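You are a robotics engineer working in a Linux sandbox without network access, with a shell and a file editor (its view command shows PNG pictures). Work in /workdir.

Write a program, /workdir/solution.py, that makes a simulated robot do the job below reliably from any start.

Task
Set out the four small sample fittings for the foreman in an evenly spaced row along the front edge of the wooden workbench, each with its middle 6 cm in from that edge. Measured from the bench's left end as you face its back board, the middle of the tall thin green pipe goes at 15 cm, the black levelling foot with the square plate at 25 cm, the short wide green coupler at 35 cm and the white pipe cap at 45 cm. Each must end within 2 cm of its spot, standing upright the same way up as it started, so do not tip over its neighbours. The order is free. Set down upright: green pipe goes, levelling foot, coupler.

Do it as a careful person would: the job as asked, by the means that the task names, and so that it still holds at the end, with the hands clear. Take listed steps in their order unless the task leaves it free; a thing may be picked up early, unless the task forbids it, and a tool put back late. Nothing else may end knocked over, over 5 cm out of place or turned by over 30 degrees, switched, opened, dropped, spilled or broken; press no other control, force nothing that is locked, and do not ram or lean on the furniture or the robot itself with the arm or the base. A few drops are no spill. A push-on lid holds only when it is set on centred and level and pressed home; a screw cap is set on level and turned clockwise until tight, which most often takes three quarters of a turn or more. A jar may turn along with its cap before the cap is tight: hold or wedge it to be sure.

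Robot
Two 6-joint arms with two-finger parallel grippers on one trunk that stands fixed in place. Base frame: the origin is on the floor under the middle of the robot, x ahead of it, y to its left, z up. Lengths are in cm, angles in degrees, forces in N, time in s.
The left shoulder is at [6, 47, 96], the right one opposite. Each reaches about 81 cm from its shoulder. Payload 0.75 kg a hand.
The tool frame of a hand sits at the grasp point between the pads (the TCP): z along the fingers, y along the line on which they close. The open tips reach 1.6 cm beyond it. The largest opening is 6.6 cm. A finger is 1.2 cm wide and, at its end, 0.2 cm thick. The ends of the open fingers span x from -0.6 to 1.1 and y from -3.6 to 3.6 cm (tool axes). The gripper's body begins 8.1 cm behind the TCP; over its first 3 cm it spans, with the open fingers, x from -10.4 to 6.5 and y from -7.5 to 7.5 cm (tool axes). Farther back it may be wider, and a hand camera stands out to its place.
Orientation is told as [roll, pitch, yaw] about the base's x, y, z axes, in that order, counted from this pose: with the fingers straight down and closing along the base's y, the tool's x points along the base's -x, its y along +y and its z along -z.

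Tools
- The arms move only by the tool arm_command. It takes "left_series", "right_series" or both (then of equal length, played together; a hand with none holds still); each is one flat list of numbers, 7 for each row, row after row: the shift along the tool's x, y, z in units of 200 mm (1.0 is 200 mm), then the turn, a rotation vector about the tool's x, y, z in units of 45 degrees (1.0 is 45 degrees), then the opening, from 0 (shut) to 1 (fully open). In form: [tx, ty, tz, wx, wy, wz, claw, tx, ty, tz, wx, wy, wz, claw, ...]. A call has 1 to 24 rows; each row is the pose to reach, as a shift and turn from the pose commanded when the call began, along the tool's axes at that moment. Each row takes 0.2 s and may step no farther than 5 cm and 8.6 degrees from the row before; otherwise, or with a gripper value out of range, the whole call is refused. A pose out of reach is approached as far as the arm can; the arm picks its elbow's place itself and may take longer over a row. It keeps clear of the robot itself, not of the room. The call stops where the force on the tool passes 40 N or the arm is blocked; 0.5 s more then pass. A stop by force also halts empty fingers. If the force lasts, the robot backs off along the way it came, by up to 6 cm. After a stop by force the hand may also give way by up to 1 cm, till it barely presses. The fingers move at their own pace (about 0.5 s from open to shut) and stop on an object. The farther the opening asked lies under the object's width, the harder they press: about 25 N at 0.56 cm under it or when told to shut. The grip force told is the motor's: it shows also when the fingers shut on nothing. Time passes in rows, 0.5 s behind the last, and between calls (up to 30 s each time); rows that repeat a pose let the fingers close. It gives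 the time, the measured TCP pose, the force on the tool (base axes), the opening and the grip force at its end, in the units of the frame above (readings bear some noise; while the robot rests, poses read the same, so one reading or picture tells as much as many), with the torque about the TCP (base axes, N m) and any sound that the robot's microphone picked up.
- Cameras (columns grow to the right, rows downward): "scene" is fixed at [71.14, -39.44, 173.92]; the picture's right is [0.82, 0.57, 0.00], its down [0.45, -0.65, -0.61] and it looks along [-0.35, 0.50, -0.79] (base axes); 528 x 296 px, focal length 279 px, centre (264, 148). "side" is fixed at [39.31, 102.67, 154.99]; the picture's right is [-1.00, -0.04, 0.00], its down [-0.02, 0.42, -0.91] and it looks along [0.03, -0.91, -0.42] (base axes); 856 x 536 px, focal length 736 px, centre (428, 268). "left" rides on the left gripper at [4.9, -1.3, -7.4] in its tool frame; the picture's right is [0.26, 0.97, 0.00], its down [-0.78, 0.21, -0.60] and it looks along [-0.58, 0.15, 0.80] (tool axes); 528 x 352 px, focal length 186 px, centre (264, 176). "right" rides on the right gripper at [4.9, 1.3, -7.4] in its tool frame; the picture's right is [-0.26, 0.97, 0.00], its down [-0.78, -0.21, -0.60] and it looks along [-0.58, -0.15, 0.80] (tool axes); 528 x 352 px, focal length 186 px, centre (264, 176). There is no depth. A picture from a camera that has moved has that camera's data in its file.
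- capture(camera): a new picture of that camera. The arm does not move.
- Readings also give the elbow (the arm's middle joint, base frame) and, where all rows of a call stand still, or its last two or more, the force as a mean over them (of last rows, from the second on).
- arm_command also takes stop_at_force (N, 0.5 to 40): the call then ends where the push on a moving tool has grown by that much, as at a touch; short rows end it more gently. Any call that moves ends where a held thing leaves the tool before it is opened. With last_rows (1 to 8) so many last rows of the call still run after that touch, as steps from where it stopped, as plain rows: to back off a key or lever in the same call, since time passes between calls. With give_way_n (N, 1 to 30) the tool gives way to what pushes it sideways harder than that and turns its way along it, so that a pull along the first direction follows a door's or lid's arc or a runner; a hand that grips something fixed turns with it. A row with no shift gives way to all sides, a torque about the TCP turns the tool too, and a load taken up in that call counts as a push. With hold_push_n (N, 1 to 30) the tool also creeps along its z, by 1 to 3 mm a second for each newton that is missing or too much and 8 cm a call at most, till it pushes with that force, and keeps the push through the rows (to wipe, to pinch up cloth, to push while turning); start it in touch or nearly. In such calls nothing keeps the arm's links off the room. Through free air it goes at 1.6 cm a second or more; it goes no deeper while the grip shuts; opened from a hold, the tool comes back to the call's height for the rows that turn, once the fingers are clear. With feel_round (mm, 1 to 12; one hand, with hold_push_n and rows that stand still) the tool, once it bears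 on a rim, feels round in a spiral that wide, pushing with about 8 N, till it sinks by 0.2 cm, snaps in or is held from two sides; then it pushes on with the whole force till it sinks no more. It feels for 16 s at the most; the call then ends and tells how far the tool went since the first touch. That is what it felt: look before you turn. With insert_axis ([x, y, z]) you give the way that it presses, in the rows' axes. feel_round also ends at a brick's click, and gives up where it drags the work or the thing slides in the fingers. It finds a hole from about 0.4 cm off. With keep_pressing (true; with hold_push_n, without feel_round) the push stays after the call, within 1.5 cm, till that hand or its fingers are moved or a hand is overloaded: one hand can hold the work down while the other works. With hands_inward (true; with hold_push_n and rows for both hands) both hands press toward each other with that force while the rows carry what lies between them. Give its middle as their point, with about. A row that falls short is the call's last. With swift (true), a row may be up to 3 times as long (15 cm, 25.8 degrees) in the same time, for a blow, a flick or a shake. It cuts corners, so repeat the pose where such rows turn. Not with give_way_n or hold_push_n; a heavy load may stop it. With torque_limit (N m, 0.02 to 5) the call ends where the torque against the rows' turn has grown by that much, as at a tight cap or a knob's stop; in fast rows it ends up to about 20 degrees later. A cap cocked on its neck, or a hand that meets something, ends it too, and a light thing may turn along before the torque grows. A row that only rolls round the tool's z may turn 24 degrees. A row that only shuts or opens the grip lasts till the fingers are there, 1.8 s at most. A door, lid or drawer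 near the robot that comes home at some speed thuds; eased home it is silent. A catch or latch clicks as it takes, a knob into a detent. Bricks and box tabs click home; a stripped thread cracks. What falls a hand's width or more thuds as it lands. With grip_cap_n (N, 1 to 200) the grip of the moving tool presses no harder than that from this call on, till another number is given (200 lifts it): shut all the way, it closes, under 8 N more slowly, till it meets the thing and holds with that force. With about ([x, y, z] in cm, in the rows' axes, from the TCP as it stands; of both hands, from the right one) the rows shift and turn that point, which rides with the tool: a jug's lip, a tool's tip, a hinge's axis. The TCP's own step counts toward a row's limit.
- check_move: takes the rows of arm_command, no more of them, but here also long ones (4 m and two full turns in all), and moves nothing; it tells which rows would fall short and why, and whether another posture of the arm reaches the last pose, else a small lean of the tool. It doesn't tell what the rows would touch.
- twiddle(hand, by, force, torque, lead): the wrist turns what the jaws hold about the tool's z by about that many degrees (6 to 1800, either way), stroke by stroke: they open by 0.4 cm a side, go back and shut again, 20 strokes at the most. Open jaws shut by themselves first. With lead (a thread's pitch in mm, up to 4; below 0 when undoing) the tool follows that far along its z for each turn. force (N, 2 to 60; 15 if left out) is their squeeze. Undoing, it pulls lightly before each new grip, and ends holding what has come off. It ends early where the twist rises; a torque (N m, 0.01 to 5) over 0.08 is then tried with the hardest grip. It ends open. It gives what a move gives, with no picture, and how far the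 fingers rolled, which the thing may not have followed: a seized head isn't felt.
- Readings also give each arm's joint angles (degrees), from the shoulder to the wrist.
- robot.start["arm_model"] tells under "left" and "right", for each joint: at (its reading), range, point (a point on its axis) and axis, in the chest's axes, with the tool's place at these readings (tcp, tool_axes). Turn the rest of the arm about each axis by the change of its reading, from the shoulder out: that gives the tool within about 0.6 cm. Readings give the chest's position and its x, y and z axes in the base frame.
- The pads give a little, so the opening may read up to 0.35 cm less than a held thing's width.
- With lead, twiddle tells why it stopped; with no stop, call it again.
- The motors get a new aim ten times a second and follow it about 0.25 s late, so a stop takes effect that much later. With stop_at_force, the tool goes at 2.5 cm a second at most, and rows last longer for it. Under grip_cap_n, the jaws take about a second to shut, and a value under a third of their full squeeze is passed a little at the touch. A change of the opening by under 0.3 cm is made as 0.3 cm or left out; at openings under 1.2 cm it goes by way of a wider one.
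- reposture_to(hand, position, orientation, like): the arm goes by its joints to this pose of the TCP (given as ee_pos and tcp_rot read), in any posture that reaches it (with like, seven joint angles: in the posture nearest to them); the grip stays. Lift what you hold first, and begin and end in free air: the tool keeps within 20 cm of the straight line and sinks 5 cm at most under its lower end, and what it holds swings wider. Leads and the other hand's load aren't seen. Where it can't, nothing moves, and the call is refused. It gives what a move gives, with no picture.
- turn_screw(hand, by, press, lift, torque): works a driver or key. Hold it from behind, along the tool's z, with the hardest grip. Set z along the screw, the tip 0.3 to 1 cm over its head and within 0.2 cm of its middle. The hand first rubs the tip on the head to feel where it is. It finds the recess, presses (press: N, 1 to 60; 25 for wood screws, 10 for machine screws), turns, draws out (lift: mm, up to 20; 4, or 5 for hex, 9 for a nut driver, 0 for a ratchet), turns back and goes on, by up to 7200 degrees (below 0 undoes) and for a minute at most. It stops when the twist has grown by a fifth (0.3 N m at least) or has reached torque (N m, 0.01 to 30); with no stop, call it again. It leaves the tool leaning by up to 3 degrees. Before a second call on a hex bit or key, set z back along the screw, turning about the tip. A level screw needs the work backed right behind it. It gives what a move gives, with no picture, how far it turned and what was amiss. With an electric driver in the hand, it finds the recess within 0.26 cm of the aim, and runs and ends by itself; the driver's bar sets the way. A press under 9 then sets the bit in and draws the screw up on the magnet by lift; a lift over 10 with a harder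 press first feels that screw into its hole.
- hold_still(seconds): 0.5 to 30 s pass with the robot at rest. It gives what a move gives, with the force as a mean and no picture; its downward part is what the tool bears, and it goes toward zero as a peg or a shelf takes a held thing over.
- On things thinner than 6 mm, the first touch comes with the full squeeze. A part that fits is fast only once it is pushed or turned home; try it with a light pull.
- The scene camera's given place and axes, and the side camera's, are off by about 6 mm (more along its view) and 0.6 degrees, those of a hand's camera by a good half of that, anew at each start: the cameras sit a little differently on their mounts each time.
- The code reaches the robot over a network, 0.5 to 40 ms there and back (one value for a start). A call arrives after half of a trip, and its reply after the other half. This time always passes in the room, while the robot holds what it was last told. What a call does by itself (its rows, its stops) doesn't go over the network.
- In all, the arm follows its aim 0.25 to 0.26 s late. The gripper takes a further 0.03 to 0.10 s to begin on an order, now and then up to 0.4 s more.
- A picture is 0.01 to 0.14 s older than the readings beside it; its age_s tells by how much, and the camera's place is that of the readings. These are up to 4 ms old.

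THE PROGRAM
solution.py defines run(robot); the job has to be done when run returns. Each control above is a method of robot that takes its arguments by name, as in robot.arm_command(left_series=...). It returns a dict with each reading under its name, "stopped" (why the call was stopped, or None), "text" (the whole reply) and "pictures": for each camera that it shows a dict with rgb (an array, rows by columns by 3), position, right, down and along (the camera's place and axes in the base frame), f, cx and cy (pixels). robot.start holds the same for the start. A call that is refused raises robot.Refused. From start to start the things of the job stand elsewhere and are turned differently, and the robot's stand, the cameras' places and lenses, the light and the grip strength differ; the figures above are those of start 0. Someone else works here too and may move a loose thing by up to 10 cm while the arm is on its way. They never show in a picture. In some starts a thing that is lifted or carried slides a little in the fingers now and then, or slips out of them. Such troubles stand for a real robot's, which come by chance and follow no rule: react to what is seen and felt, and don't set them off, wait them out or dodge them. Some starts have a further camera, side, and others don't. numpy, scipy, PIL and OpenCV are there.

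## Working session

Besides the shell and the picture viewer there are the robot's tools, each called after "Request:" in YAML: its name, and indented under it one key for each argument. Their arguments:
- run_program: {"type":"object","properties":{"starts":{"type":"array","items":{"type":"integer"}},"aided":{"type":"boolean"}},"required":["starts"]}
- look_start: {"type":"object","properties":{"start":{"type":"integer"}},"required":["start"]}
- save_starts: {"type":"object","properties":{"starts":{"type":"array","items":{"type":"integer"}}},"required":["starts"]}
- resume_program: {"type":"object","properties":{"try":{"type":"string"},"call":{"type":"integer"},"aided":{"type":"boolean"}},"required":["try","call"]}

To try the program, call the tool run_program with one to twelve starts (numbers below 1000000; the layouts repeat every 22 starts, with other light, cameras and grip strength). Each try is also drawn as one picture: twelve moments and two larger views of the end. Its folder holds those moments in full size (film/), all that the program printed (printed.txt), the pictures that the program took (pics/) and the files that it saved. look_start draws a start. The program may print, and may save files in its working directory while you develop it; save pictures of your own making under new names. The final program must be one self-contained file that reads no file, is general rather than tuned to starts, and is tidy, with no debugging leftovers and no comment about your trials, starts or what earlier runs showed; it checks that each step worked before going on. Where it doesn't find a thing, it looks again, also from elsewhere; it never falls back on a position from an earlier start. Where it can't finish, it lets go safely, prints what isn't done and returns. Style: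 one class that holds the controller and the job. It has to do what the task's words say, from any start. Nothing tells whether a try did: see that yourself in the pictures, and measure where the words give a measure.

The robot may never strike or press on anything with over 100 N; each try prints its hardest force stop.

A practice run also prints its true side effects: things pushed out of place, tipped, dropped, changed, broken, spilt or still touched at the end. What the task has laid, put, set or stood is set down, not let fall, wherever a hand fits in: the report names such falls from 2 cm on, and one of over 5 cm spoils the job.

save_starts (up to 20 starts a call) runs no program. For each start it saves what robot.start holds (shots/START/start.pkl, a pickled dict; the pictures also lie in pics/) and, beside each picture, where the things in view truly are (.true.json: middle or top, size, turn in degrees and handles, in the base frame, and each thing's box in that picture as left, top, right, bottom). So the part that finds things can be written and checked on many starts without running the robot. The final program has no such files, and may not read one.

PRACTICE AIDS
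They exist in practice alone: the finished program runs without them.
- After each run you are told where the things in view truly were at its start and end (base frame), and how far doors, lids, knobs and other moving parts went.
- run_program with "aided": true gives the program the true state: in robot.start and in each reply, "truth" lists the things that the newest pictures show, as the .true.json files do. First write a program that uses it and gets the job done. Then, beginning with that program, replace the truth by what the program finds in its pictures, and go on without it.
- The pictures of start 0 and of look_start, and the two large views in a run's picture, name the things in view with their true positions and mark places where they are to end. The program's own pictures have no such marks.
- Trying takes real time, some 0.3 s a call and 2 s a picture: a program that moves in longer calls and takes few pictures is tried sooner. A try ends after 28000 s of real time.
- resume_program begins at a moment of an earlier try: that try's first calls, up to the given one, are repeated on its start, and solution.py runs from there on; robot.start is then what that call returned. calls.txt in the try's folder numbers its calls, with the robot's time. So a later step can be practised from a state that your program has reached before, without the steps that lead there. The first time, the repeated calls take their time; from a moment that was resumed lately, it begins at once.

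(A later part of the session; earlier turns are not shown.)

```bash
cd /workdir && wc -l src/* && cat src/a_vision.py
```

```text
  440 src/a_vision.py
  206 src/b_arm.py
  120 src/c_ctrl.py
  152 src/d_see.py
  215 src/e_job.py
   86 src/x_debug.py
   29 src/x_exp2.py
 1248 total
"""Sets four sample fittings out in a row along the front edge of a workbench.

Lengths are in cm and angles in degrees. The fixed cameras map the bench and the
fittings; the hand's camera places the tool in that map before it takes or sets
anything. All are fitted the same way: model outlines are drawn onto colour edges.
"""
from copy import copy
from types import SimpleNamespace

import cv2
import numpy as np
from scipy.ndimage import gaussian_filter, maximum_filter
from scipy.spatial.transform import Rotation

UP = np.array([0.0, 0.0, 1.0])
FINGERS_DOWN = np.diag([-1.0, 1.0, -1.0])
BENCH_HEIGHT = 90.0
FULL_OPENING = 6.6
ROW_INSET = 6.0
CARRY_HEIGHT = 2.2
MOST_SLIDE = 1.0
ENTRY_HEIGHT = 15.0
TRAVEL_HEIGHT = 21.0
LEAST_ROOM = 0.7
AMPLE_ROOM = 2.5
DETOUR_COST = 4.0
GOOD_ENOUGH = 0.9
TOLERANCE = 2.0

# Try by try, the lean of the fingers that is preferred for a fitting.
TILTS = (30, 30, 30, 40, 25, 35, 45, 30)

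# Round by round, for the left and the right hand: a place along the front edge, and headings to look in.
LOOKOUTS = [((3, (-65, -25)), (54, (15, 55))),
            ((14, (-5, -50, -90)), (36, (0, 45, 90))),
            ((-6, (-80, -40)), (62, (40, 0, -25)))]


# ---------------------------------------------------------------- geometry

def pose(t, R=np.eye(3)):
    return SimpleNamespace(t=np.array(t, float), R=np.array(R, float))


def place(frame, points):
    return np.asarray(points) @ frame.R.T + frame.t


def compose(a, b):
    return pose(place(a, b.t), a.R @ b.R)


def inverse(a):
    return pose(-a.R.T @ a.t, a.R.T)


def turn(vector):
    return Rotation.from_rotvec(vector, degrees=True).as_matrix()


def turn_vector(R):
    return Rotation.from_matrix(R).as_rotvec(degrees=True)


def swing(a, b):
    """The least turn that takes the direction a to b."""
    axis = np.cross(a, b)
    size = np.linalg.norm(axis)
    return turn(axis / max(size, 1e-12) * np.degrees(np.arctan2(size, a @ b)))


def heading(v):
    return np.degrees(np.arctan2(v[1], v[0]))


def ramp(value, zero, one):
    return np.clip((value - zero) / (one - zero), 0, 1)


def grid(xs, ys):
    return np.stack(np.meshgrid(xs, ys, indexing="ij"), -1).reshape(-1, 2)


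def lathe(*rings, sides=24):
    """Corners of a convex turned solid, from its (radius, height) rings."""
    a = np.arange(sides) * 2 * np.pi / sides
    return np.vstack([np.c_[r * np.cos(a), r * np.sin(a), np.full(sides, z)] for r, z in rings])


def box(xs, ys, zs):
    return np.array([[x, y, z] for x in xs for y in ys for z in zs], float)


# ---------------------------------------------------------------- models

# along: place in the row; grip, waist: height and radius where the fingers take it;
# outline: (radius, height) rings to look for; drums: (radius, top) to keep clear of.
FITTINGS = {
    "green pipe": SimpleNamespace(
        along=15.0, colour="green", radius=1.2, grip=5.6, waist=1.2, height=9.0,
        outline=[(1.2, 0.0), (1.2, 3.0), (1.2, 6.0), (1.2, 9.0)], drums=[(1.2, 9.0)],
        parts=[lathe((1.2, 0.0), (1.2, 8.9))]),
    "levelling foot": SimpleNamespace(
        along=25.0, colour="black", radius=4.2, grip=6.7, waist=2.8, height=7.5,
        outline=[(3.0, 0.3), (0.8, 3.5), (2.8, 7.5)], drums=[(4.2, 0.5), (2.8, 7.5)],
        parts=[box((-2.93, 2.93), (-2.93, 2.93), (0, 0.47)), lathe((0.78, 0.47), (0.78, 6.6), sides=12),
               lathe((2.78, 6.6), (2.78, 7.43))]),
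    "green coupler": SimpleNamespace(
        along=35.0, colour="green", radius=1.75, grip=2.7, waist=1.75, height=4.2,
        outline=[(1.75, 0.0), (1.75, 2.1), (1.75, 4.2)], drums=[(1.75, 4.2)],
        parts=[lathe((1.74, 0.0), (1.74, 4.2))]),
    "pipe cap": SimpleNamespace(
        along=45.0, colour="white", radius=2.6, grip=2.4, waist=2.6, height=3.6,
        outline=[(2.6, 0.0), (2.6, 1.5), (2.6, 2.9)], drums=[(2.6, 3.6)],
        parts=[lathe((2.58, 0.0), (2.58, 2.9), (1.9, 3.6))]),
}

# Standard deviations (x, y, z, turns about x, y, z) by which a fit may move a thing.
FIXED_CAMERA = (0.6, 0.6, 0.6, 0.5, 0.5, 0.5)
HAND_CAMERA = (0.7, 0.7, 0.7, 3.0, 3.0, 3.0)
HAND_CAMERA_AFTER_FIX = (0.3, 0.3, 0.3, 1.2, 1.2, 1.2)
CAMERA_MOUNT = (0.6, 0.6, 0.6, 0.35, 0.35, 0.35)
STANDING = (0.2, 0.2, 1e-3, 1e-3, 1e-3, 5.0)
SIGHTED = (0.5, 0.5, 1e-3, 1e-3, 1e-3, 10.0)
FREE_ON_BENCH = (5.0, 5.0, 1e-3, 1e-3, 1e-3, 20.0)
IN_FINGERS = (1.0, 0.15, 1.0, 1.0, 5.0, 1.0)


def body(name, t, R=np.eye(3)):
    """A fitting with the middle of its base at t."""
    return SimpleNamespace(**vars(pose(t, R)), **vars(FITTINGS[name]), name=name)


# ---------------------------------------------------------------- pictures

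def project(view, points):
    """Pixels and depths of points."""
    c = (points - view.t) @ view.R
    return view.centre + view.f * c[..., :2] / np.maximum(c[..., 2:], 0.3), c[..., 2]


def sample(image, pixels, outside=np.nan):
    shape = pixels.shape[:-1]
    flat = np.clip(pixels.reshape(-1, 2), -1e4, 1e4).astype(np.float32)
    padded = np.resize(flat, (-(-len(flat) // 1024) or 1, 1024, 2))
    values = cv2.remap(image, padded, None, cv2.INTER_LINEAR, borderValue=(outside,) * 4)
    return values.reshape(-1, *image.shape[2:])[:len(flat)].reshape(shape + image.shape[2:])


def make_view(picture, camera):
    """A picture with its colours told relative to the wood's, so that light and cast drop out."""
    rgb = cv2.GaussianBlur(picture["rgb"].astype(np.float32), (0, 0), 0.6) + 4
    view = SimpleNamespace(t=camera.t, R=camera.R, given=camera, f=picture["f"], rough=False,
                           centre=np.array([picture["cx"], picture["cy"]]) - 0.5,
                           cover=np.full(rgb.shape[:2], 1e3, np.float32))
    spots = grid(np.arange(30, 75, 1.0), np.arange(-55, 30, 1.0))
    seen = sample(rgb, project(view, np.c_[spots, np.full(len(spots), BENCH_HEIGHT)])[0])
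    seen = seen[(seen[:, 0] > 90) & (seen[:, 1] > 1.04 * seen[:, 2]) & (seen[:, 0] > 0.97 * seen[:, 1])
                & (seen[:, 2] > 0.4 * seen[:, 0])]
    if len(seen) < 30:
        seen = np.array([[215.0, 186.0, 143.0]])
    wood = np.median(seen[seen[:, 0] >= np.percentile(seen[:, 0], 35)], axis=0)
    view.rgb = (rgb / wood).astype(np.float32)
    r, g, b = np.moveaxis(view.rgb, -1, 0)
    pale = np.clip(259 / wood[2], 1.15, 1.4) - 1
    violet = (0.83 * r + 0.17 * b - g) / r
    woody = ramp(g / r, 1.25, 1.12) * ramp(g / r, 0.72, 0.82) * ramp(b / r, 1.35, 1.15)
    view.colours = {
        "green": ramp(g / r, 1.2, 1.6) * ramp(g / b, 0.76, 0.9),
        "black": ramp(r, 0.65, 0.38) * ramp(g / r, 1.6, 1.35) * ramp(g / r, 0.6, 0.8),
        "white": (ramp(b / r, 1 + 0.12 * pale, 1 + 0.4 * pale) * ramp(g, 0.3, 0.48) * ramp(g / r, 1.5, 1.3)
                  * ramp(b / g, 1.65, 1.45) * ramp(violet, 0.012, -0.008)),
        "wood": woody * ramp(r, 0.35, 1.0),
        "shaded wood": woody * ramp(r, 0.3, 0.5),
    }
    view.colours = {name: image.astype(np.float32) for name, image in view.colours.items()}
    return view


def draw_cover(view, cover, solid, margin):
    """Enters a convex solid in a depth picture of what hides the bench."""
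    pixels, depth = project(view, solid)
    if depth.max() > 0.5:
        hull = cv2.convexHull(np.clip(pixels, -1e4, 1e4).round().astype(np.int32))
        mask = np.zeros(cover.shape, np.uint8)
        cv2.fillConvexPoly(mask, hull, 1)
        cv2.polylines(mask, [hull], True, 1, 2 * int(np.ceil(margin)) + 1)
        np.minimum(cover, max(depth.mean(), 0), out=cover, where=mask > 0)


def hidden(view, cover, points):
    pixels, depth = project(view, points)
    return (depth < 1) | (sample(cover, pixels, 0) < depth)


def cover_with(view, things):
    cover = view.cover.copy()
    for thing in things:
        for part in thing.parts:
            draw_cover(view, cover, place(thing, part), 1)
    return cover


def grazing(view, outside):
    """From just outside an edge, the bench's side is too thin to part its top from the wood below."""
    return 0.0 < outside / (view.t[2] - BENCH_HEIGHT) < 0.14


def outline(view, thing):
    """Points of a thing's silhouette, in its own axes, and their outward normals in the picture."""
    if thing.colour == "wood":
        steps = np.arange(0.5, 75, 0.75)[:, None]
        lens = place(inverse(thing), view.t)
        points = np.vstack([steps[:0 if grazing(view, -lens[0]) else None] * [0, -1, 0],
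                            steps[:0 if grazing(view, lens[1]) else 70] * [1, 0, 0]])
        along = np.where(points[:, :1] == 0, [0, -0.1, 0], [-0.1, 0, 0])
        d = project(view, place(thing, points + along))[0] - project(view, place(thing, points))[0]
        return points, np.c_[-d[:, 1], d[:, 0]] / np.linalg.norm(d, axis=1, keepdims=True).clip(1e-6)
    pixels = [np.clip(project(view, place(thing, part))[0], -1e4, 1e4).astype(np.float32)
              for part in thing.parts]
    hulls = [cv2.convexHull(p, returnPoints=False)[:, 0] for p in pixels]
    points, normals = [], []
    for part, uv, hull in zip(thing.parts, pixels, hulls):
        ring = np.r_[hull, hull[0]]
        sides = np.diff(uv[ring], axis=0)
        run = np.r_[0, np.cumsum(np.linalg.norm(sides, axis=1))]
        at = np.linspace(0, run[-1], int(np.clip(run[-1] / 2, 16, 80)), endpoint=False)
        side = np.searchsorted(run, at, side="right").clip(1, len(sides)) - 1
        own = np.c_[tuple(np.interp(at, run, c) for c in part[ring].T)]
        out = np.c_[sides[side, 1], -sides[side, 0]] / np.diff(run)[side, None].clip(1e-6)
        free = np.ones(len(own), bool)
        for other, other_hull in zip(pixels, hulls):
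            if other is not uv:
                probes = project(view, place(thing, own))[0] + 1.5 * out
                free &= [cv2.pointPolygonTest(other[other_hull], tuple(p), False) < 0 for p in probes]
        points.append(own[free])
        normals.append(out[free])
    return np.vstack(points), np.vstack(normals)


def find_edges(view, cover, thing, reach):
    """Looks up to reach pixels across the thing's outline for the edge of its colour."""
    points, normals = outline(view, thing)
    total = len(points)
    shown = ~hidden(view, cover, place(thing, points))
    points, normals = points[shown], normals[shown]
    offsets = np.arange(-reach - 2, reach + 2.1, 0.5)
    start = project(view, place(thing, points))[0]
    line = start[:, None] + offsets[:, None] * normals[:, None]
    rgb, colour = sample(view.rgb, line), sample(view.colours[thing.colour], line)
    contrast = np.nan_to_num(np.linalg.norm(rgb[:, 6:-2] - rgb[:, 2:-6], axis=2))
    fall = np.nan_to_num(colour[:, :-8] - colour[:, 8:])
    offsets = offsets[4:-4]
    best = np.argmax(contrast * fall.clip(0, 0.6) * np.exp(-0.5 * (offsets / reach) ** 2), axis=1)
    rows = np.arange(len(points))
    found = (fall[rows, best] > 0.22) & (contrast[rows, best] > 0.06)
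    near = np.abs(offsets - offsets[best, None]) <= 1.5
    weight = (contrast - 0.6 * contrast[rows, best, None]).clip(0) * near + 1e-9
    shift = (weight * offsets).sum(1) / weight.sum(1)
    return SimpleNamespace(view=view, thing=thing, points=points[found], normals=normals[found],
                           pixels=(start + shift[:, None] * normals)[found],
                           shown=len(points) / max(total, 1), count=len(points),
                           hits=int(np.sum(found & (np.abs(shift) < 1.5))))


def fit(views, things, slack, reaches, others=()):
    """Moves cameras and things till the outlines lie on the edges, and returns the last edges.

    slack holds (camera or thing, deviations) for each that may move; reaches are
    the widths of the search in pixels, round by round; others only stand in the way.
    """
    index = {id(item): slice(6 * i, 6 * i + 6) for i, (item, _) in enumerate(slack)}
    priors = [getattr(item, "given", pose(item.t, item.R)) for item, _ in slack]
    stiffness = 1 / np.concatenate([sigma for _, sigma in slack]) ** 2
    covers = [[cover_with(view, [o for o in (*things, *others) if o is not thing and o.colour != "wood"])
               for thing in things] for view in views]
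    for view, row in zip(views, covers):
        if view.rough:
            swivel(view, things, row)
            view.rough = False
    for reach in (*reaches, None):
        edges = [find_edges(view, cover, thing, reach or 3)
                 for view, row in zip(views, covers) for thing, cover in zip(things, row)]
        if reach is None:
            return edges
        for _ in range(3):
            drift = np.concatenate([np.r_[item.t - prior.t, turn_vector(item.R @ prior.R.T)]
                                    for (item, _), prior in zip(slack, priors)])
            normal, pull = np.diag(stiffness), -stiffness * drift
            for e in edges:
                world = place(e.thing, e.points)
                pixels, depth = project(e.view, world)
                miss = np.sum((pixels - e.pixels) * e.normals, axis=1)
                lean = np.sum((pixels - e.view.centre) * e.normals, axis=1)
                slope = np.c_[e.normals * e.view.f, -lean] / depth[:, None] @ e.view.R.T
                J = np.zeros((len(world), len(stiffness)))
                for item, sign in ((e.thing, 1), (e.view, -1)):
                    if id(item) in index:
                        J[:, index[id(item)]] = sign * np.c_[slope, np.radians(np.cross(world - item.t, slope))]
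                weight = min(1.0, 25 / max(len(world), 1)) / (1 + (miss / (0.25 * reach)) ** 2)
                normal += J.T @ (weight[:, None] * J)
                pull -= J.T @ (weight * miss)
            step = np.linalg.solve(normal, pull)
            for item, _ in slack:
                change = step[index[id(item)]]
                item.t, item.R = item.t + change[:3], turn(change[3:]) @ item.R


def support(edges, thing):
    """The share of a thing's visible outline that lies on edges, and how much of it is visible."""
    own = [e for e in edges if e.thing is thing]
    return sum(e.hits for e in own) / max(sum(e.count for e in own), 1), sum(e.shown for e in own)


def blind_spots(edges, things):
    """The solids of those fittings that a view ought to show, but that something else hides from it."""
    supports = [(thing, *support(edges, thing)) for thing in things]
    return [place(thing, part) for thing, share, seen in supports if seen > 0.3 and share < 0.6
            for part in thing.parts]


def template(view, name, bases):
    """For a fitting stood at each base: points that look inside its outline, and just outside."""
    shape = FITTINGS[name]
    away = (bases - view.t) * [1, 1, 0]
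    away /= np.linalg.norm(away, axis=1, keepdims=True).clip(1e-6)
    axes = np.stack([away, np.cross(UP, away), np.broadcast_to(UP, away.shape)], 1)
    high, top = shape.outline[-1]
    inner = [(k * r * np.cos(a), k * r * np.sin(a), z) for r, z in shape.outline
             for k, a in ((0.65, 1.57), (0.65, -1.57), (0.75, 3.14), (0.7, 2.3), (0.7, -2.3))]
    outer = [((r + 0.8) * np.cos(a), (r + 0.8) * np.sin(a), z)
             for r, z, middle in ((shape.radius, 0, np.pi), (high + 0.3, top, 0))
             for a in middle + np.linspace(-1.57, 1.57, 7)]
    outer += [(0, side * (shape.radius + 0.8), z) for _, z in shape.outline[1:-1] for side in (-1, 1)]
    return [bases[:, None] + np.array(points) @ axes for points in (inner, outer)]


def colour_at(view, cover, colour, points):
    """For each row of points: the mean of a colour over those that are seen, and their share."""
    shown = ~hidden(view, cover, points)
    values = sample(view.colours[colour], project(view, points)[0], 0)
    return (values * shown).sum(1) / shown.sum(1).clip(1), shown.mean(1)


def match(view, cover, colour, inner, outer):
    """How much more of the colour lies inside each template than round it, and the share seen."""
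    inside, outside = (colour_at(view, cover, colour, points) for points in (inner, outer))
    return inside[0] - outside[0], np.minimum(inside[1], outside[1])


def swivel(view, things, covers):
    """Turns a hand's view about its lens till the fittings, the near ones first, fall on their colours."""
    steps = grid(*[np.arange(-8, 8.1, 0.8)] * 2)
    turns = turn(steps @ view.R[:, :2].T)
    total = -2e-5 * np.sum(steps ** 2, axis=1)
    for thing, cover in zip(things, covers):
        if thing.colour != "wood":
            points = [(p - view.t) @ turns + view.t for p in template(view, thing.name, thing.t[None])]
            score, share = match(view, cover, thing.colour, *points)
            total += score * share / np.linalg.norm(thing.t - view.t)
    view.R = turns[np.argmax(total)] @ view.R


def likeness(views, name, bases, others):
    """View by view, how well a fitting on wood matches at each base, and how much of it is seen."""
    for view in views:
        cover = cover_with(view, others)
        inner, outer = template(view, name, bases)
        score, share = match(view, cover, FITTINGS[name].colour, inner, outer)
        ground = colour_at(view, cover, "shaded wood", outer[:, :7])[0]
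        yield score * ramp(ground, 0.15, 0.6) * share, share


def candidates(views, name, others, bench):
    """Places where a fitting may stand, each with a score; the views may be a little off."""
    xs, ys = np.arange(22, 85, 0.5), np.arange(-70, 50, 0.5)
    bases = np.c_[grid(xs, ys), np.full(len(xs) * len(ys), BENCH_HEIGHT)]
    total, weight = np.zeros(len(bases)), np.full(len(bases), 0.3)
    for score, share in likeness(views, name, bases, others):
        score = score.reshape(len(xs), len(ys))
        total += (0.7 * maximum_filter(score, 5) + 0.3 * gaussian_filter(score, 2)).ravel()
        weight += share
    total /= weight
    if bench is not None and bench.seen:
        inside = place(inverse(bench), bases)
        total[(inside[:, 0] < 0) | (inside[:, 1] > 0)] = 0
    for _ in range(3):
        base = bases[np.argmax(total)]
        if total.max() < 0.17:
            return
        total[np.linalg.norm(bases - base, axis=1) < 3] = 0
        for yaw in (0, 30, 60) if name == "levelling foot" else (0,):
            thing, trials = body(name, base, turn(yaw * UP)), [copy(view) for view in views]
            slack = [(thing, FREE_ON_BENCH)] + [(view, FIXED_CAMERA) for view in trials]
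            share, seen = support(fit(trials, [thing], slack, (10, 6, 4, 3), others), thing)
            score = np.sum(list(likeness(trials, name, thing.t[None], others)), axis=(0, 2))
            if seen > 0.3 and share > 0.5 and score[0] > 0.3 * score[1]:
                yield share * score[0] / (score[1] + 0.3), thing


def find_bench_edge(view, things, outward):
    """The first long edge of the wood beyond the fittings: a point on it and its slant, or None."""
    places = np.array([thing.t for thing in things])
    along = np.cross(UP, outward)
    pivot = np.mean(places @ along)
    lengths = pivot + np.arange(-30, 30, 0.5)
    depths = np.arange(0, 45, 0.3) + (places @ outward).max()
    cover = cover_with(view, things)
    best = None
    for slant in np.arange(-10, 10.1, 1.0):
        bent = depths[:, None] + np.tan(np.radians(slant)) * (pivot - lengths)
        points = bent[..., None] * outward + lengths[:, None] * along + BENCH_HEIGHT * UP
        wood = sample(view.colours["wood"], project(view, points)[0])
        wood[hidden(view, cover, points)] = np.nan
        drop = wood[:-3] - wood[3:]
        on_wood = np.isfinite(drop) & (wood[:-3] > 0.5)
        hits = np.sum(on_wood & (drop > 0.17), axis=1)
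        share = hits / on_wood.sum(1).clip(1) * (hits >= 20)
        if share.max() > 0.7:
            i = np.argmax(share > 0.7)
            i += np.argmax(hits[i:i + 4])
            middle = points[i, on_wood[i]].mean(0) + 0.45 * outward
            depth, strength = middle @ outward, np.sum(drop[i, on_wood[i]].clip(0, 0.5))
            if best is None or depth < best[0] - 3 or (depth < best[0] + 3 and strength > best[1]):
                best = depth, strength, middle, slant
    if best is None or grazing(view, view.t @ outward - best[0]):
        return None
    return best[2:]


def find_bench(views, things):
    """The bench's top, from its front left corner; an edge that isn't seen is guessed, to look there."""
    things = things or [body("pipe cap", [50, 0, BENCH_HEIGHT])]
    front, left = ([edge for edge in (find_bench_edge(view, things, np.array(outward)) for view in views) if edge]
                   for outward in ([-1.0, 0, 0], [0, 1.0, 0]))
    R = turn(np.median([slant for _, slant in front + left] or [0]) * UP)
    places = np.array([thing.t for thing in things]) @ R
    x = np.median([point @ R[:, 0] for point, _ in front] or [places[:, 0].min() - 15])
    y = np.median([point @ R[:, 1] for point, _ in left] or [places[:, 1].max() + 10])
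    return SimpleNamespace(t=R @ [x, y, BENCH_HEIGHT], R=R, colour="wood", seen=bool(front and left))
```

```bash
cd /workdir && cat src/b_arm.py src/c_ctrl.py
```

```text
# ---------------------------------------------------------------- the robot's shape

JOINTS = [0, 1, 3, 4, 5, 6]
# Degrees by which each joint trails its aim: a constant part, and a part for each cm of reach.
JOINT_FRICTION = np.array([[0.1, 0.25, 0.37, 0.08, 0.22, 0.06], [0, 0.016, 0, 0, 0, 0]])
JOINT_SAG = np.array([[0.0, 0.97, -0.15, 0.0, -0.19, 0.0], [0, -0.035, 0, 0, 0, 0]])
WRIST_LENGTH = 20.0


def finger_solids(opening):
    gap = opening / 2 + 0.18
    finger = np.vstack([box((-0.58, 0.7), (gap, gap + 0.24), (1.6,)),
                        box((-1.75, 2.2), (gap, gap + 2.7), (-5.0,))])
    return [finger, finger * [1, -1, 1]]


def knuckle_solids(opening):
    span = opening / 2 + 0.1, opening / 2 + 3.4
    front = np.vstack([box((-1.8, 2.0), (span[0], span[1] - 0.3), (-3.2,)), box((-2.2, 2.5), span, (-4.5,))])
    back = box((-2.2, 2.5), span, (-4.5, -8.1))
    return [front, back, front * [1, -1, 1], back * [1, -1, 1]]


def hand_solids(opening):
    """Fingers, their knuckles, the rail, the camera, the block in front and the wrist, in tool axes."""
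    return finger_solids(opening) + knuckle_solids(opening) + [
        box((-2.8, 2.8), (-7.5, 7.5), (-8.1, -11.0)),
        box((2.8, 6.5), (-2.8, 2.8), (-6.4, -9.5)),
        box((-10.6, -2.8), (-2.6, 2.6), (-8.1, -13.5)),
        box((-3.5, 3.5), (-3.5, 3.5), (-11.0, -23.0))]


def tool_pose(point, yaw, tilt):
    """The fingers lean by tilt from straight down toward the heading yaw, and close level."""
    return pose(point, turn(yaw * UP) @ turn([0, -tilt, 0]) @ FINGERS_DOWN)


def backed(tool, distance):
    return pose(tool.t - distance * tool.R[:, 2], tool.R)


def raised(tool, height):
    return pose(tool.t + height * UP, tool.R)


def forward(arm, angles):
    """The tool's pose at these joint angles, with a point on each joint's axis and that axis."""
    frame, points, axes = arm.chest, [], []
    for point, axis, R in zip(arm.points, arm.axes, turn(arm.axes * (angles - arm.zero)[:, None])):
        points.append(place(frame, point))
        axes.append(frame.R @ axis)
        frame = compose(frame, pose(point - R @ point, R))
    return compose(frame, arm.tcp), np.array(points), np.array(axes)


def solve(arm, target, angles):
    """The joint angles, near the given ones, that put the tool at the target."""
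    for _ in range(30):
        tool, points, axes = forward(arm, angles)
        miss = np.r_[target.t - tool.t, 0.3 * turn_vector(target.R @ tool.R.T)]
        if np.abs(miss).max() < 0.005:
            break
        J = np.c_[np.radians(np.cross(axes, tool.t - points)), 0.3 * axes].T
        step = np.linalg.solve(J.T @ J + 1e-4 * np.eye(6), J.T @ miss)
        angles = np.clip(angles + step * min(1, 15 / np.abs(step).max()), *arm.limits)
    return angles


def lead(arm, angles, tool):
    """The aim that brings the joints to these angles: past them by their sag and their friction."""
    reach = np.array([1, np.hypot(*(tool.t - arm.shoulder)[:2])])
    return forward(arm, angles + arm.bias + reach @ JOINT_SAG + arm.way * (reach @ JOINT_FRICTION))[0]


def arm_solids(arm, angles, tool):
    points = forward(arm, angles)[1]
    joints = [points[1] - 8 * UP, points[1], points[2], points[4]]
    knots = np.vstack([np.linspace(a, b, 4, endpoint=False) for a, b in zip(joints, joints[1:])] + [joints[-1]])
    cube = box(*[(-4.5, 4.5)] * 3) @ turn(heading(points[4] - points[1]) * UP).T
    return ([np.vstack([a + cube, b + cube]) for a, b in zip(knots, knots[1:])]
            + [place(tool, solid) for solid in hand_solids(arm.opening)])


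def sweep(arm, start, end, step):
    """Poses from start to end, round the shoulder, at most step apart and easing in and out."""
    a, b = start.t - arm.shoulder, end.t - arm.shoulder
    arc = heading(b) - heading(a)
    polar = np.array([[np.hypot(*v[:2]), heading(v), v[2]] for v in (a, b)])
    spin = turn_vector(turn(-arc * UP) @ end.R @ start.R.T)
    length = max(np.linalg.norm(b - a), 0.45 * np.linalg.norm(spin), 0.5 * abs(arc))
    count = int(np.ceil(1.3 * length / step + 1e-6))
    poses = []
    for k in np.arange(1, count + 1) / count:
        k -= 0.3 * np.sin(2 * np.pi * k) / (2 * np.pi)
        radius, angle, height = polar[0] + k * (polar[1] - polar[0])
        poses.append(pose(arm.shoulder + turn(angle * UP) @ [radius, 0, height],
                          turn(k * arc * UP) @ turn(k * spin) @ start.R))
    return poses


# ---------------------------------------------------------------- planning

def fill(solid):
    """Points through a solid given by eight corners."""
    corners = solid.reshape(2, 2, 2, 3)
    for axis in range(3):
        low, high = np.moveaxis(corners, axis, 0)
        corners = np.linspace(low, high, int(np.linalg.norm(high - low, axis=-1).max() / 1.6) + 2, axis=axis)
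    return corners.reshape(-1, 3)


HAND_POINTS = np.vstack([fill(solid) for solid in hand_solids(FULL_OPENING)])


def cheapest(options):
    return min(filter(None, options), key=lambda option: option.cost, default=None)


def clearance(points, things):
    """The least distance from the points to the fittings, up to AMPLE_ROOM."""
    least = AMPLE_ROOM
    for thing in things:
        near = place(inverse(thing), points)
        spread = np.hypot(near[:, 0], near[:, 1])
        for radius, top in thing.drums:
            gaps = np.array([spread - radius, near[:, 2] - top, -near[:, 2]])
            least = min(least, (np.hypot(*gaps.clip(0)[:2]) + gaps.max(0).clip(None, 0)).min())
    return least


def reaches(arm, tool):
    """Whether the arm gets there with some bend left in its elbow and in its wrist."""
    wrist = backed(tool, WRIST_LENGTH).t - arm.shoulder
    span = np.linalg.norm(wrist)
    if not 0.3 * arm.length < span < 0.975 * arm.length:
        return False
    slope = np.degrees(np.arcsin(wrist[2] / span) - np.arccos(span / arm.length))
    forearm = turn(heading(wrist) * UP) @ turn([0, -slope, 0])
    return tool.R[:, 2] @ forearm[:, 2] < -0.2


def entry(tool):
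    """The pose back along the fingers at which the hand is above all fittings."""
    return backed(tool, max(BENCH_HEIGHT + ENTRY_HEIGHT - tool.t[2], 0) / -tool.R[2, 2])


def best_stance(arm, thing, base, tilt, others):
    """The tool's pose on a fitting stood at base that has most room on its way in; None if out of reach."""
    stances = []
    for twist in (0, -10, 10, -20, 20, -35, 35, -50, 50):
        tool = tool_pose(base + thing.grip * UP, heading(base - arm.shoulder) + twist, tilt)
        if all(reaches(arm, p) for p in (tool, raised(tool, CARRY_HEIGHT + 1), entry(tool))):
            room = clearance(np.vstack([place(backed(tool, d), HAND_POINTS) for d in (0, 2, 4, 7)]), others)
            stretch = np.linalg.norm(backed(tool, WRIST_LENGTH).t - arm.shoulder) / arm.length
            cost = (AMPLE_ROOM - room) ** 2 + abs(twist) / 40 + 18 * max(stretch - 0.9, 0)
            stances.append(SimpleNamespace(tool=tool, room=room, cost=cost))
            if room == AMPLE_ROOM:
                break
    return cheapest(stances)


def best_route(arm, thing, start, end, bench, others):
    """The lowest, shortest way to carry a fitting that keeps it and the hand clear; None if there is none."""
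    own = np.vstack([lathe(*[(radius, z) for z in np.linspace(0, top, 5)]) for radius, top in thing.drums])
    load = np.vstack([HAND_POINTS, place(inverse(start), own + thing.t)])
    ends = place(inverse(bench), [start.t, end.t])
    spots = grid(np.arange(4, ends[:, 0].max() + 3, 3.0), np.arange(ends[:, 1].min() - 6, ends[:, 1].max() + 7, 3.0))
    halfway = turn(turn_vector(end.R @ start.R.T) / 2) @ start.R
    ways = [[start, end]] + [[start, pose(place(bench, [*spot, thing.grip]), halfway), end] for spot in spots]
    lengths = [sum(np.linalg.norm(b.t - a.t) for a, b in zip(way, way[1:])) for way in ways]
    options = [(0.05 * (length - lengths[0]) + 0.8 * (lift - CARRY_HEIGHT), lift, way)
               for length, way in zip(lengths, ways) for lift in (CARRY_HEIGHT, 6.5, 11.0)]
    best = None
    for effort, lift, way in sorted(options, key=lambda option: option[0]):
        if best is not None and effort >= best.cost:
            break
        stops = [start] + [raised(tool, lift) for tool in way] + [end]
        if all(reaches(arm, tool) for tool in stops):
            path = [tool for a, b in zip(stops, stops[1:]) for tool in sweep(arm, a, b, 3.0)]
            points = np.vstack([place(tool, load) for tool in path])
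            room = clearance(points[points[:, 2] < BENCH_HEIGHT + 12], others)
            cost = effort + (AMPLE_ROOM - room) ** 2
            if best is None or cost < best.cost:
                best = SimpleNamespace(stops=stops[1:-1], room=room, cost=cost)
    return best


def plan_move(arms, thing, base, bench, others, best_tilt):
    """The best arm, grasp and route to stand a fitting at base; None if there is no room or reach."""
    if any(np.linalg.norm(other.t - base) < other.radius + thing.radius + LEAST_ROOM for other in others):
        return None
    options = []
    for arm in arms:
        for tilt in range(25, 56 if thing.grip > 5 else 46, 5):
            take, leave = (best_stance(arm, thing, spot, tilt, others) for spot in (thing.t, base))
            if take and leave and min(take.room, leave.room) >= LEAST_ROOM:
                options.append(SimpleNamespace(arm=arm, thing=thing, base=base, take=take.tool, leave=leave.tool,
                                               cost=take.cost + leave.cost + abs(tilt - best_tilt) / 15))
    for plan in sorted(options, key=lambda option: option.cost)[:3]:
        route = best_route(plan.arm, thing, plan.take, plan.leave, bench, others)
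        if route and route.room >= LEAST_ROOM:
            plan.stops, plan.cost = route.stops, plan.cost + route.cost
            return plan
    return None


class FittingRow:
    """The controller of both arms, and the job."""

    def __init__(self, robot):
        self.robot = robot
        self.reading = robot.start
        self.arms = [self.make_arm(side) for side in ("left", "right")]
        self.cameras = {name: self.camera_pose(picture) for name, picture in robot.start["pictures"].items()
                        if name not in ("left", "right")}
        self.blind_spots = {}
        self.bench = None
        self.things = {}
        self.tries = dict.fromkeys(FITTINGS, 0)
        self.moves = dict.fromkeys(FITTINGS, 0)

    # ------------------------------------------------------------ moving

    @staticmethod
    def camera_pose(picture):
        axes = np.array([picture["right"], picture["down"], picture["along"]]).T
        return pose(picture["position"], Rotation.from_matrix(axes).as_matrix())

    def make_arm(self, side):
        model = self.reading["arm_model"][side]
        axes = np.array(model["axis"])[JOINTS]
        arm = SimpleNamespace(
            side=side, chest=pose(self.reading["chest position"], np.transpose(self.reading["chest axes"])),
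            points=np.array(model["point"])[JOINTS], axes=axes / np.linalg.norm(axes, axis=1, keepdims=True),
            zero=np.array(model["at"])[JOINTS], limits=np.array(model["range"])[JOINTS].T,
            tcp=pose(model["tcp"], Rotation.from_matrix(np.transpose(model["tool_axes"])).as_matrix()),
            bias=np.zeros(6), way=np.zeros(6), opening=FULL_OPENING,
            shift=np.zeros(3), twist=np.eye(3), load=None)
        arm.shoulder = place(arm.chest, arm.points[1])
        arm.length = np.linalg.norm(arm.points[[2, 4]] - arm.points[[1, 2]], axis=1).sum()
        arm.aim = self.read_tool(arm)
        arm.mount = compose(inverse(arm.aim), self.camera_pose(self.reading["pictures"][side]))
        return arm

    def read_tool(self, arm):
        R = Rotation.from_euler("xyz", self.reading[arm.side + "_tcp_rot"], degrees=True).as_matrix()
        return pose(self.reading[arm.side + "_ee_pos"], R @ FINGERS_DOWN)

    def tool(self, arm):
        """Where the tool is in the map: its reading, corrected by its camera's last fix."""
        reading = self.read_tool(arm)
        return pose(reading.t + arm.shift, reading.R @ arm.twist)

    def angles(self, arm):
        return solve(arm, self.read_tool(arm), np.array(self.reading[arm.side + "_joint angles"])[JOINTS])

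    def send(self, arm, aims, openings):
        """Plays poses as rows, split where a step is too long; False if the call was stopped."""
        rows, last = [], arm.aim
        for aim, opening in zip(aims, openings):
            spin = turn_vector(aim.R @ last.R.T)
            count = int(max(np.linalg.norm(aim.t - last.t) / 4.8, np.linalg.norm(spin) / 8.3)) + 1
            rows += [(pose(last.t + k * (aim.t - last.t), turn(k * spin) @ last.R), opening)
                     for k in np.arange(1, count + 1) / count]
            last = aim
        for first in range(0, len(rows), 24):
            series = []
            for aim, opening in rows[first:first + 24]:
                step = compose(inverse(arm.aim), aim)
                series += [*step.t / 20, *turn_vector(step.R) / 45, opening / FULL_OPENING]
            self.reading = self.robot.arm_command(**{arm.side + "_series": [float(v) for v in series]})
            arm.aim, arm.opening = aim, opening
            if self.reading["stopped"]:
                arm.way = np.zeros(6)
                arm.aim = lead(arm, self.angles(arm), self.tool(arm))
                return False
        return True

    def move(self, arm, *targets, step=3.5, within=None, free=True):
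        """Moves through poses of the map; with within, corrects the end till it is that near.

        What the joints still lack where the arm comes to rest in free air is added to later aims.
        """
        for _ in range(4):
            start, aims = self.tool(arm), []
            angles = mark = self.angles(arm)
            for target in targets:
                for point in sweep(arm, start, target, step):
                    angles = solve(arm, pose(point.t - arm.shift, point.R @ arm.twist.T), angles)
                    running = np.abs(angles - mark) > 0.06
                    arm.way = np.where(running, np.sign(angles - mark), arm.way)
                    mark = np.where(running, angles, mark)
                    aims.append(lead(arm, angles, point))
                start = target
            if not self.send(arm, aims, [arm.opening] * len(aims)):
                return False
            if free:
                arm.bias = np.clip(arm.bias + np.clip(0.7 * (angles - self.angles(arm)), -0.7, 0.7), -3, 3)
            targets = targets[-1:]
            if within is None or np.linalg.norm(self.tool(arm).t - start.t) <= within:
                break
        return True

    def set_fingers(self, arm, *openings):
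        return self.send(arm, [arm.aim] * len(openings), np.clip(openings, 0, FULL_OPENING))

    @staticmethod
    def drawn_in(arm, bearing):
        """The pose close to the shoulder in which the arm swings round."""
        point = arm.shoulder * [1, 1, 0] + turn(bearing * UP) @ [26, 0, BENCH_HEIGHT + TRAVEL_HEIGHT]
        return tool_pose(point, bearing, 5)

    def reach_out(self, arm, target):
        return self.move(arm, self.drawn_in(arm, heading(target.t - arm.shoulder)), target)

    def withdraw(self, arm):
        """Backs the hand out along its fingers and parks it out of the cameras' way."""
        for _ in range(5):
            tool = self.tool(arm)
            if tool.t[2] < BENCH_HEIGHT + ENTRY_HEIGHT - 1.5:
                self.move(arm, entry(tool), step=1.5)
            elif self.move(arm, self.drawn_in(arm, heading(tool.t - arm.shoulder)),
                           self.drawn_in(arm, 60 * np.sign(arm.shoulder[1]))):
                return
```

```bash
cd /workdir && cat src/d_see.py src/e_job.py
```

```text
    # ------------------------------------------------------------ seeing

    def calibrate_mount(self, arm):
        """Finds where the hand's camera truly sits, from the open fingers in its picture."""
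        picture = self.robot.start["pictures"][arm.side]
        view = make_view(picture, self.camera_pose(picture))
        view.t, view.R, view.given = arm.mount.t, arm.mount.R, arm.mount
        rows, columns = view.cover.shape
        view.cover[3 * rows // 4:] = view.cover[:, :columns // 8] = view.cover[:, -columns // 8:] = 0
        fingers = SimpleNamespace(**vars(pose([0, 0, 0])), colour="black", parts=finger_solids(FULL_OPENING))
        if support(fit([view], [fingers], [(view, CAMERA_MOUNT)], (25, 14, 7, 3)), fingers)[0] > 0.45:
            arm.mount = pose(view.t, view.R)

    def fixed_views(self):
        solids = [solid for arm in self.arms for solid in arm_solids(arm, self.angles(arm), self.tool(arm))]
        views = []
        for name, camera in self.cameras.items():
            view = make_view(self.robot.capture(camera=name)["pictures"][name], camera)
            for solid in solids:
                draw_cover(view, view.cover, solid, view.f / 100)
            for solid in self.blind_spots.get(name, ()):
                draw_cover(view, view.cover, view.t + 0.8 * (solid - view.t), 1)
            views.append(view)
        return views

    def hand_view(self, arm, rough=False):
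        tool, width = self.tool(arm), self.reading[arm.side + "_grip_width"]
        view = make_view(self.robot.capture(camera=arm.side)["pictures"][arm.side], compose(tool, arm.mount))
        for solid in finger_solids(width) + knuckle_solids(width):
            draw_cover(view, view.cover, place(tool, solid), 4)
        view.cover[view.cover < 100] = 0
        view.rough, view.arm, view.reading = rough, arm, self.read_tool(arm)
        return view

    @staticmethod
    def adopt_fix(view):
        """Corrects an arm's readings by a fitted view of its hand, if that is believable."""
        tool = compose(view, inverse(view.arm.mount))
        shift, twist = tool.t - view.reading.t, view.reading.R.T @ tool.R
        believable = np.linalg.norm(shift) < 2.8 and np.linalg.norm(turn_vector(twist)) < 11
        if believable:
            view.arm.shift, view.arm.twist = shift, twist
        return believable

    def search(self, views):
        """Looks for the fittings that the map lacks, and enters the likeliest first."""
        others = list(self.things.values())
        found = [candidate for name in FITTINGS if name not in self.things
                 for candidate in candidates(views, name, others, self.bench)]
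        for _, thing in sorted(found, key=lambda candidate: -candidate[0]):
            if thing.name not in self.things and all(
                    np.linalg.norm(thing.t - other.t) > thing.waist + other.waist - 0.5
                    for other in self.things.values()):
                self.things[thing.name] = thing

    def drop_unseen(self, edges):
        """Takes those fittings off the map whose places are in view and don't show them."""
        for thing in list(self.things.values()):
            share, seen = support(edges, thing)
            if seen > 0.5 and share < 0.4:
                del self.things[thing.name]

    def loads(self):
        return [arm.load.thing for arm in self.arms if arm.load]

    def standing(self):
        return [thing for thing in self.things.values() if all(thing is not load for load in self.loads())]

    def has_shifted(self, views, thing, share):
        """Whether a fitting matches clearly better a little way off than where the map has it."""
        trial = body(thing.name, thing.t, thing.R)
        others = [other for other in self.things.values() if other is not thing]
        better, seen = support(fit(views, [trial], [(trial, FREE_ON_BENCH)], (10, 6, 4, 3), others), trial)
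        return seen > 0.5 and better > max(share + 0.15, 0.7) and np.linalg.norm(trial.t - thing.t) > 0.7

    def all_in_place(self):
        """Checks the standing fittings in the fixed views; those that have been moved leave the map."""
        views, things = self.fixed_views(), self.standing()
        if not things:
            return True
        edges = fit(views, things, [(thing, STANDING) for thing in things], (4, 3), self.loads())
        for thing in things:
            if self.has_shifted(views, thing, support(edges, thing)[0]):
                del self.things[thing.name]
        self.drop_unseen(edges)
        return len(self.standing()) == len(things)

    def look_round(self, arm, along, headings):
        """Views from the hand, with its camera just inside the front edge."""
        views = []
        for yaw in headings:
            point = place(self.bench, [5, -along, TRAVEL_HEIGHT]) + turn(yaw * UP) @ [6, 0, 0]
            lookout = tool_pose(point, yaw, 12)
            while not reaches(arm, lookout) and np.linalg.norm(lookout.t - arm.shoulder) > 35:
                lookout.t -= turn(heading(point - arm.shoulder) * UP)[:, 0]
            if self.move(arm, lookout) if views else self.reach_out(arm, lookout):
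                views.append(self.hand_view(arm, rough=True))
        self.withdraw(arm)
        return views

    def adjust(self, fixed, hands, bench=()):
        """Fits all cameras, the fittings and, if given, the bench to one another."""
        things = [*self.things.values(), *bench]
        for view in hands:
            fit([view], things, [(view, HAND_CAMERA)], (16, 9, 5))
        slack = ([(view, FIXED_CAMERA) for view in fixed] + [(view, HAND_CAMERA) for view in hands]
                 + [(thing, FREE_ON_BENCH) for thing in things])
        return fit(fixed + hands, things, slack, (12, 8, 5, 3, 3))

    def survey(self):
        """Maps the bench and the fittings anew; looks from further places while something is missing."""
        self.things, self.blind_spots = {}, {}
        fixed, hands = self.fixed_views(), []
        self.search(fixed)
        for lookouts in LOOKOUTS:
            if self.bench is None or not self.bench.seen:
                self.bench = find_bench(fixed + hands, list(self.things.values()))
            for arm, (along, headings) in zip(self.arms, lookouts):
                hands += self.look_round(arm, along, headings)
            for _ in range(2):
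                self.drop_unseen(self.adjust(fixed, hands))
                if len(self.things) == len(FITTINGS):
                    break
                self.search(fixed + hands)
            self.bench = find_bench(fixed + hands, list(self.things.values()))
            if self.bench.seen and len(self.things) == len(FITTINGS):
                break
        edges = self.adjust(fixed, hands, [self.bench])
        for name, view in zip(self.cameras, fixed):
            self.cameras[name] = pose(view.t, view.R)
            self.blind_spots[name] = blind_spots([e for e in edges if e.view is view], self.things.values())
        for view in hands:
            self.adopt_fix(view)

    def sight(self, arm, thing, first=False):
        """Places the tool by its camera, and the fitting before it; if that isn't there, it leaves the map."""
        view = self.hand_view(arm, rough=first)
        slack = [(view, HAND_CAMERA if first else HAND_CAMERA_AFTER_FIX), (thing, SIGHTED)]
        edges = fit([view], [*self.things.values(), self.bench], slack, (16, 9, 5, 3, 3))
        share, seen = support(edges, thing)
        there = share > 0.45 and seen > 0.25 and self.adopt_fix(view)
        if not there:
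            self.things.pop(thing.name, None)
        return there

    def locate_hand(self, arm):
        """Places a loaded hand anew, by the bench's edges and the fittings that stand round it."""
        self.follow_load(arm)
        view = self.hand_view(arm)
        fit([view], [*self.standing(), self.bench], [(view, HAND_CAMERA_AFTER_FIX)], (16, 9, 5, 3, 3), self.loads())
        self.adopt_fix(view)

    # ------------------------------------------------------------ handling

    def approach(self, plan):
        """Brings the open fingers round the fitting, looking on the way; False if things have changed."""
        arm, thing, planned = plan.arm, plan.thing, plan.thing.t.copy()

        def grasp(distance=0.0):
            return backed(pose(thing.t + thing.grip * UP, plan.take.R), distance)

        if not (self.reach_out(arm, entry(grasp())) and self.all_in_place()
                and self.sight(arm, thing, first=True)):
            return False
        if not (self.move(arm, grasp(7.0), step=1.2, within=0.5) and self.sight(arm, thing)
                and self.move(arm, grasp(4.0), step=0.8) and self.all_in_place()
                and self.sight(arm, thing) and np.linalg.norm(thing.t - planned) < 1.5):
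            return False
        return all(self.move(arm, grasp(distance), step=0.5, within=within)
                   and np.linalg.norm(self.tool(arm).t - grasp(distance).t) < 1.1
                   for distance, within in ((3.3, 0.2), (1.0, None), (0.0, None)))

    def holds(self, arm, thing):
        return abs(self.reading[arm.side + "_grip_width"] - (2 * thing.waist - 0.15)) < 0.5

    def grip(self, arm, thing):
        """Closes the fingers gently; False unless they hold the fitting by its full width."""
        width = 2 * thing.waist
        self.set_fingers(arm, width + 0.6, width + 0.3, width, width - 0.3, width - 1.1, width - 1.1)
        if not self.holds(arm, thing):
            return False
        # The pads centre the fitting between them and square it to their faces.
        hold = compose(inverse(self.tool(arm)), thing)
        centre = place(hold, thing.grip * UP) * [1, 0, 1]
        R = swing(hold.R[:, 2], hold.R[:, 2] * [1, 0, 1]) @ hold.R
        arm.load = SimpleNamespace(thing=thing, hold=pose(centre - thing.grip * R[:, 2], R))
        return True

    def follow_load(self, arm):
        carried = compose(self.tool(arm), arm.load.hold)
        arm.load.thing.t, arm.load.thing.R = carried.t, carried.R

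    def check_load(self, arm):
        """Sees how the fitting now sits in the fingers; False if they have lost it."""
        thing, hold = arm.load.thing, arm.load.hold
        if not self.holds(arm, thing):
            return False
        view = self.hand_view(arm)
        view.t, view.R = arm.mount.t, arm.mount.R
        best = 0.5
        for slide in (0.0, 1.2, 2.4):
            trial = body(thing.name, place(hold, -slide * UP), hold.R)
            share = support(fit([view], [trial], [(trial, IN_FINGERS)], (20, 12, 6, 3, 3)), trial)[0]
            if share > best:
                best, arm.load.hold = share + 0.05, pose(trial.t, trial.R)
        self.follow_load(arm)
        return True

    def carry(self, plan):
        """Takes the load low over the bench to its place; False if it slips or the way is no longer sure."""
        arm, thing = plan.arm, plan.thing
        lifted = raised(self.tool(arm), plan.stops[0].t[2] - plan.take.t[2])
        if not (self.move(arm, lifted, step=0.6, within=0.6) and self.check_load(arm)):
            return False
        slide = max(inverse(arm.load.hold).t[2] - thing.grip, 0)
        if (slide > MOST_SLIDE and self.moves[thing.name] < 3) or not self.all_in_place():
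            return False
        return self.move(arm, *[raised(stop, slide) for stop in plan.stops[1:]], step=1.1) and self.check_load(arm)

    def set_down(self, arm, base, R):
        """Stands the load upright at base, with the tool turned nearly like R; lowers it till the bench bears it."""
        R = swing(R @ arm.load.hold.R[:, 2], UP) @ R
        target = pose(base - R @ arm.load.hold.t, R)
        for height in (1.7, 1.2):
            self.locate_hand(arm)
            if not self.move(arm, raised(target, height), step=0.6, within=0.3):
                target.t[:2] = self.tool(arm).t[:2]
                break
        for height in np.arange(0.9, -2.5, -0.3):
            if not self.holds(arm, arm.load.thing):
                break
            stopped = not self.move(arm, raised(target, height), free=False)
            gap = self.tool(arm).t[2] - target.t[2]
            if gap > height + 0.5 or (stopped and gap < 0.3):
                break
        self.move(arm, self.tool(arm), free=False)

    def put_back(self, arm):
        """Stands what the hand still holds right where it is."""
        if arm.load is not None and self.check_load(arm):
            self.set_down(arm, np.r_[arm.load.thing.t[:2], BENCH_HEIGHT], self.tool(arm).R)

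    def let_go(self, arm):
        """Opens the fingers gradually, and enters their load in the map where they left it."""
        if arm.load is not None:
            thing = arm.load.thing
            self.follow_load(arm)
            thing.t, thing.R = np.r_[thing.t[:2], BENCH_HEIGHT], turn(heading(thing.R[:, 0]) * UP)
            arm.load = None
        width = self.reading[arm.side + "_grip_width"]
        self.set_fingers(arm, width, width + 0.4, width + 0.8, width + 1.6, FULL_OPENING, FULL_OPENING)

    def transfer(self, plan):
        """Moves one fitting and parks the arm, whatever comes of it."""
        arm, thing = plan.arm, plan.thing
        self.tries[thing.name] += 1
        if self.approach(plan):
            self.moves[thing.name] += 1
            if self.grip(arm, thing) and self.carry(plan):
                self.set_down(arm, plan.base, plan.leave.R)
            else:
                self.put_back(arm)
            self.let_go(arm)
            if self.move(arm, backed(self.tool(arm), 6.0), step=0.6):
                self.sight(arm, thing)
        self.withdraw(arm)

    # ------------------------------------------------------------ the job

    def spot(self, thing):
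        return place(self.bench, [ROW_INSET, -thing.along, 0])

    def miss(self, thing):
        return np.linalg.norm(thing.t - self.spot(thing))

    def plan_for(self, thing, base, pending):
        """A move of a fitting to base, the dearer the more it hems in those still to be taken; or None."""
        others = [other for other in self.things.values() if other is not thing]
        plan = plan_move(self.arms, thing, base, self.bench, others, TILTS[self.tries[thing.name]])
        if plan:
            gaps = np.array([np.linalg.norm(other.t - base) - other.radius - thing.radius
                             for other in pending if other is not thing])
            plan.cost += 2 * np.sum((AMPLE_ROOM - gaps).clip(0) ** 2) + 0.3 * self.tries[thing.name]
        return plan

    def make_room(self, thing, pending):
        """A move of a fitting to a lay-by near its spot and clear of the others' spots; or None."""
        lay_bys = place(self.bench, [[x, -y, 0] for x in (7, 14, 18) for y in range(6, 58, 4)])
        taken = [self.spot(other) for other in self.things.values() if other is not thing] + [thing.t]
        free = [base for base in lay_bys if np.linalg.norm(taken - base, axis=1).min() > 8]
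        nearest = sorted(free, key=lambda base: np.linalg.norm(base - self.spot(thing)))[:12]
        plan = cheapest(self.plan_for(thing, base, pending) for base in nearest)
        if plan:
            plan.cost += DETOUR_COST * (1 + self.moves[thing.name])
        return plan

    def next_plan(self, pending):
        """The easiest move of a fitting to its spot or, where all of those are tight, to a lay-by."""
        pending = [thing for thing in pending if self.tries[thing.name] < len(TILTS)]
        direct = cheapest(self.plan_for(thing, self.spot(thing), pending) for thing in pending)
        if direct and direct.cost < DETOUR_COST:
            return direct
        return cheapest([direct] + [self.make_room(thing, pending) for thing in pending])

    def move_next(self):
        """Moves one of the fittings that are off their spots; False if there is no such move."""
        pending = [thing for thing in self.things.values()
                   if self.miss(thing) > GOOD_ENOUGH + 0.2 * min(self.moves[thing.name], 3)]
        plan = self.next_plan(pending)
        if plan:
            self.transfer(plan)
        return plan is not None

    def map_holds(self):
        return self.bench.seen and len(self.things) == len(FITTINGS) and self.all_in_place()

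    def set_out(self):
        """Moves fittings till a fresh survey shows them all on their spots, or nothing more can be done."""
        idle_surveys = 0
        while idle_surveys < 3:
            self.survey()
            if self.bench.seen and self.move_next():
                while self.map_holds() and self.move_next():
                    pass
            elif self.map_holds():
                return
            else:
                idle_surveys += 1

    def clear_hands(self):
        for arm in self.arms:
            self.put_back(arm)
            if arm.opening < FULL_OPENING:
                self.let_go(arm)
            self.withdraw(arm)

    def report(self):
        for name in FITTINGS:
            if self.bench is None or not self.bench.seen:
                print(f"Not done: the {name}; the bench's edges were not found.")
            elif name not in self.things:
                print(f"Not done: the {name} was not found standing on the bench.")
            else:
                miss = self.miss(self.things[name])
                print(f"{'Done' if miss < TOLERANCE else 'Not done'}: the {name} is {miss:.1f} cm from its spot.")

    def attempt(self, *steps):
        """Runs the steps in turn; False if a refused call or a failed fit cut them short."""
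        try:
            for step in steps:
                step()
        except (self.robot.Refused, ValueError, cv2.error) as error:
            print("Interrupted:", error)
            return False
        return True

    def run(self):
        for arm in self.arms:
            self.calibrate_mount(arm)
        if not any(self.attempt(self.clear_hands, self.set_out) for _ in range(3)):
            self.attempt(self.clear_hands)
        self.report()


def run(robot):
    FittingRow(robot).run()
```

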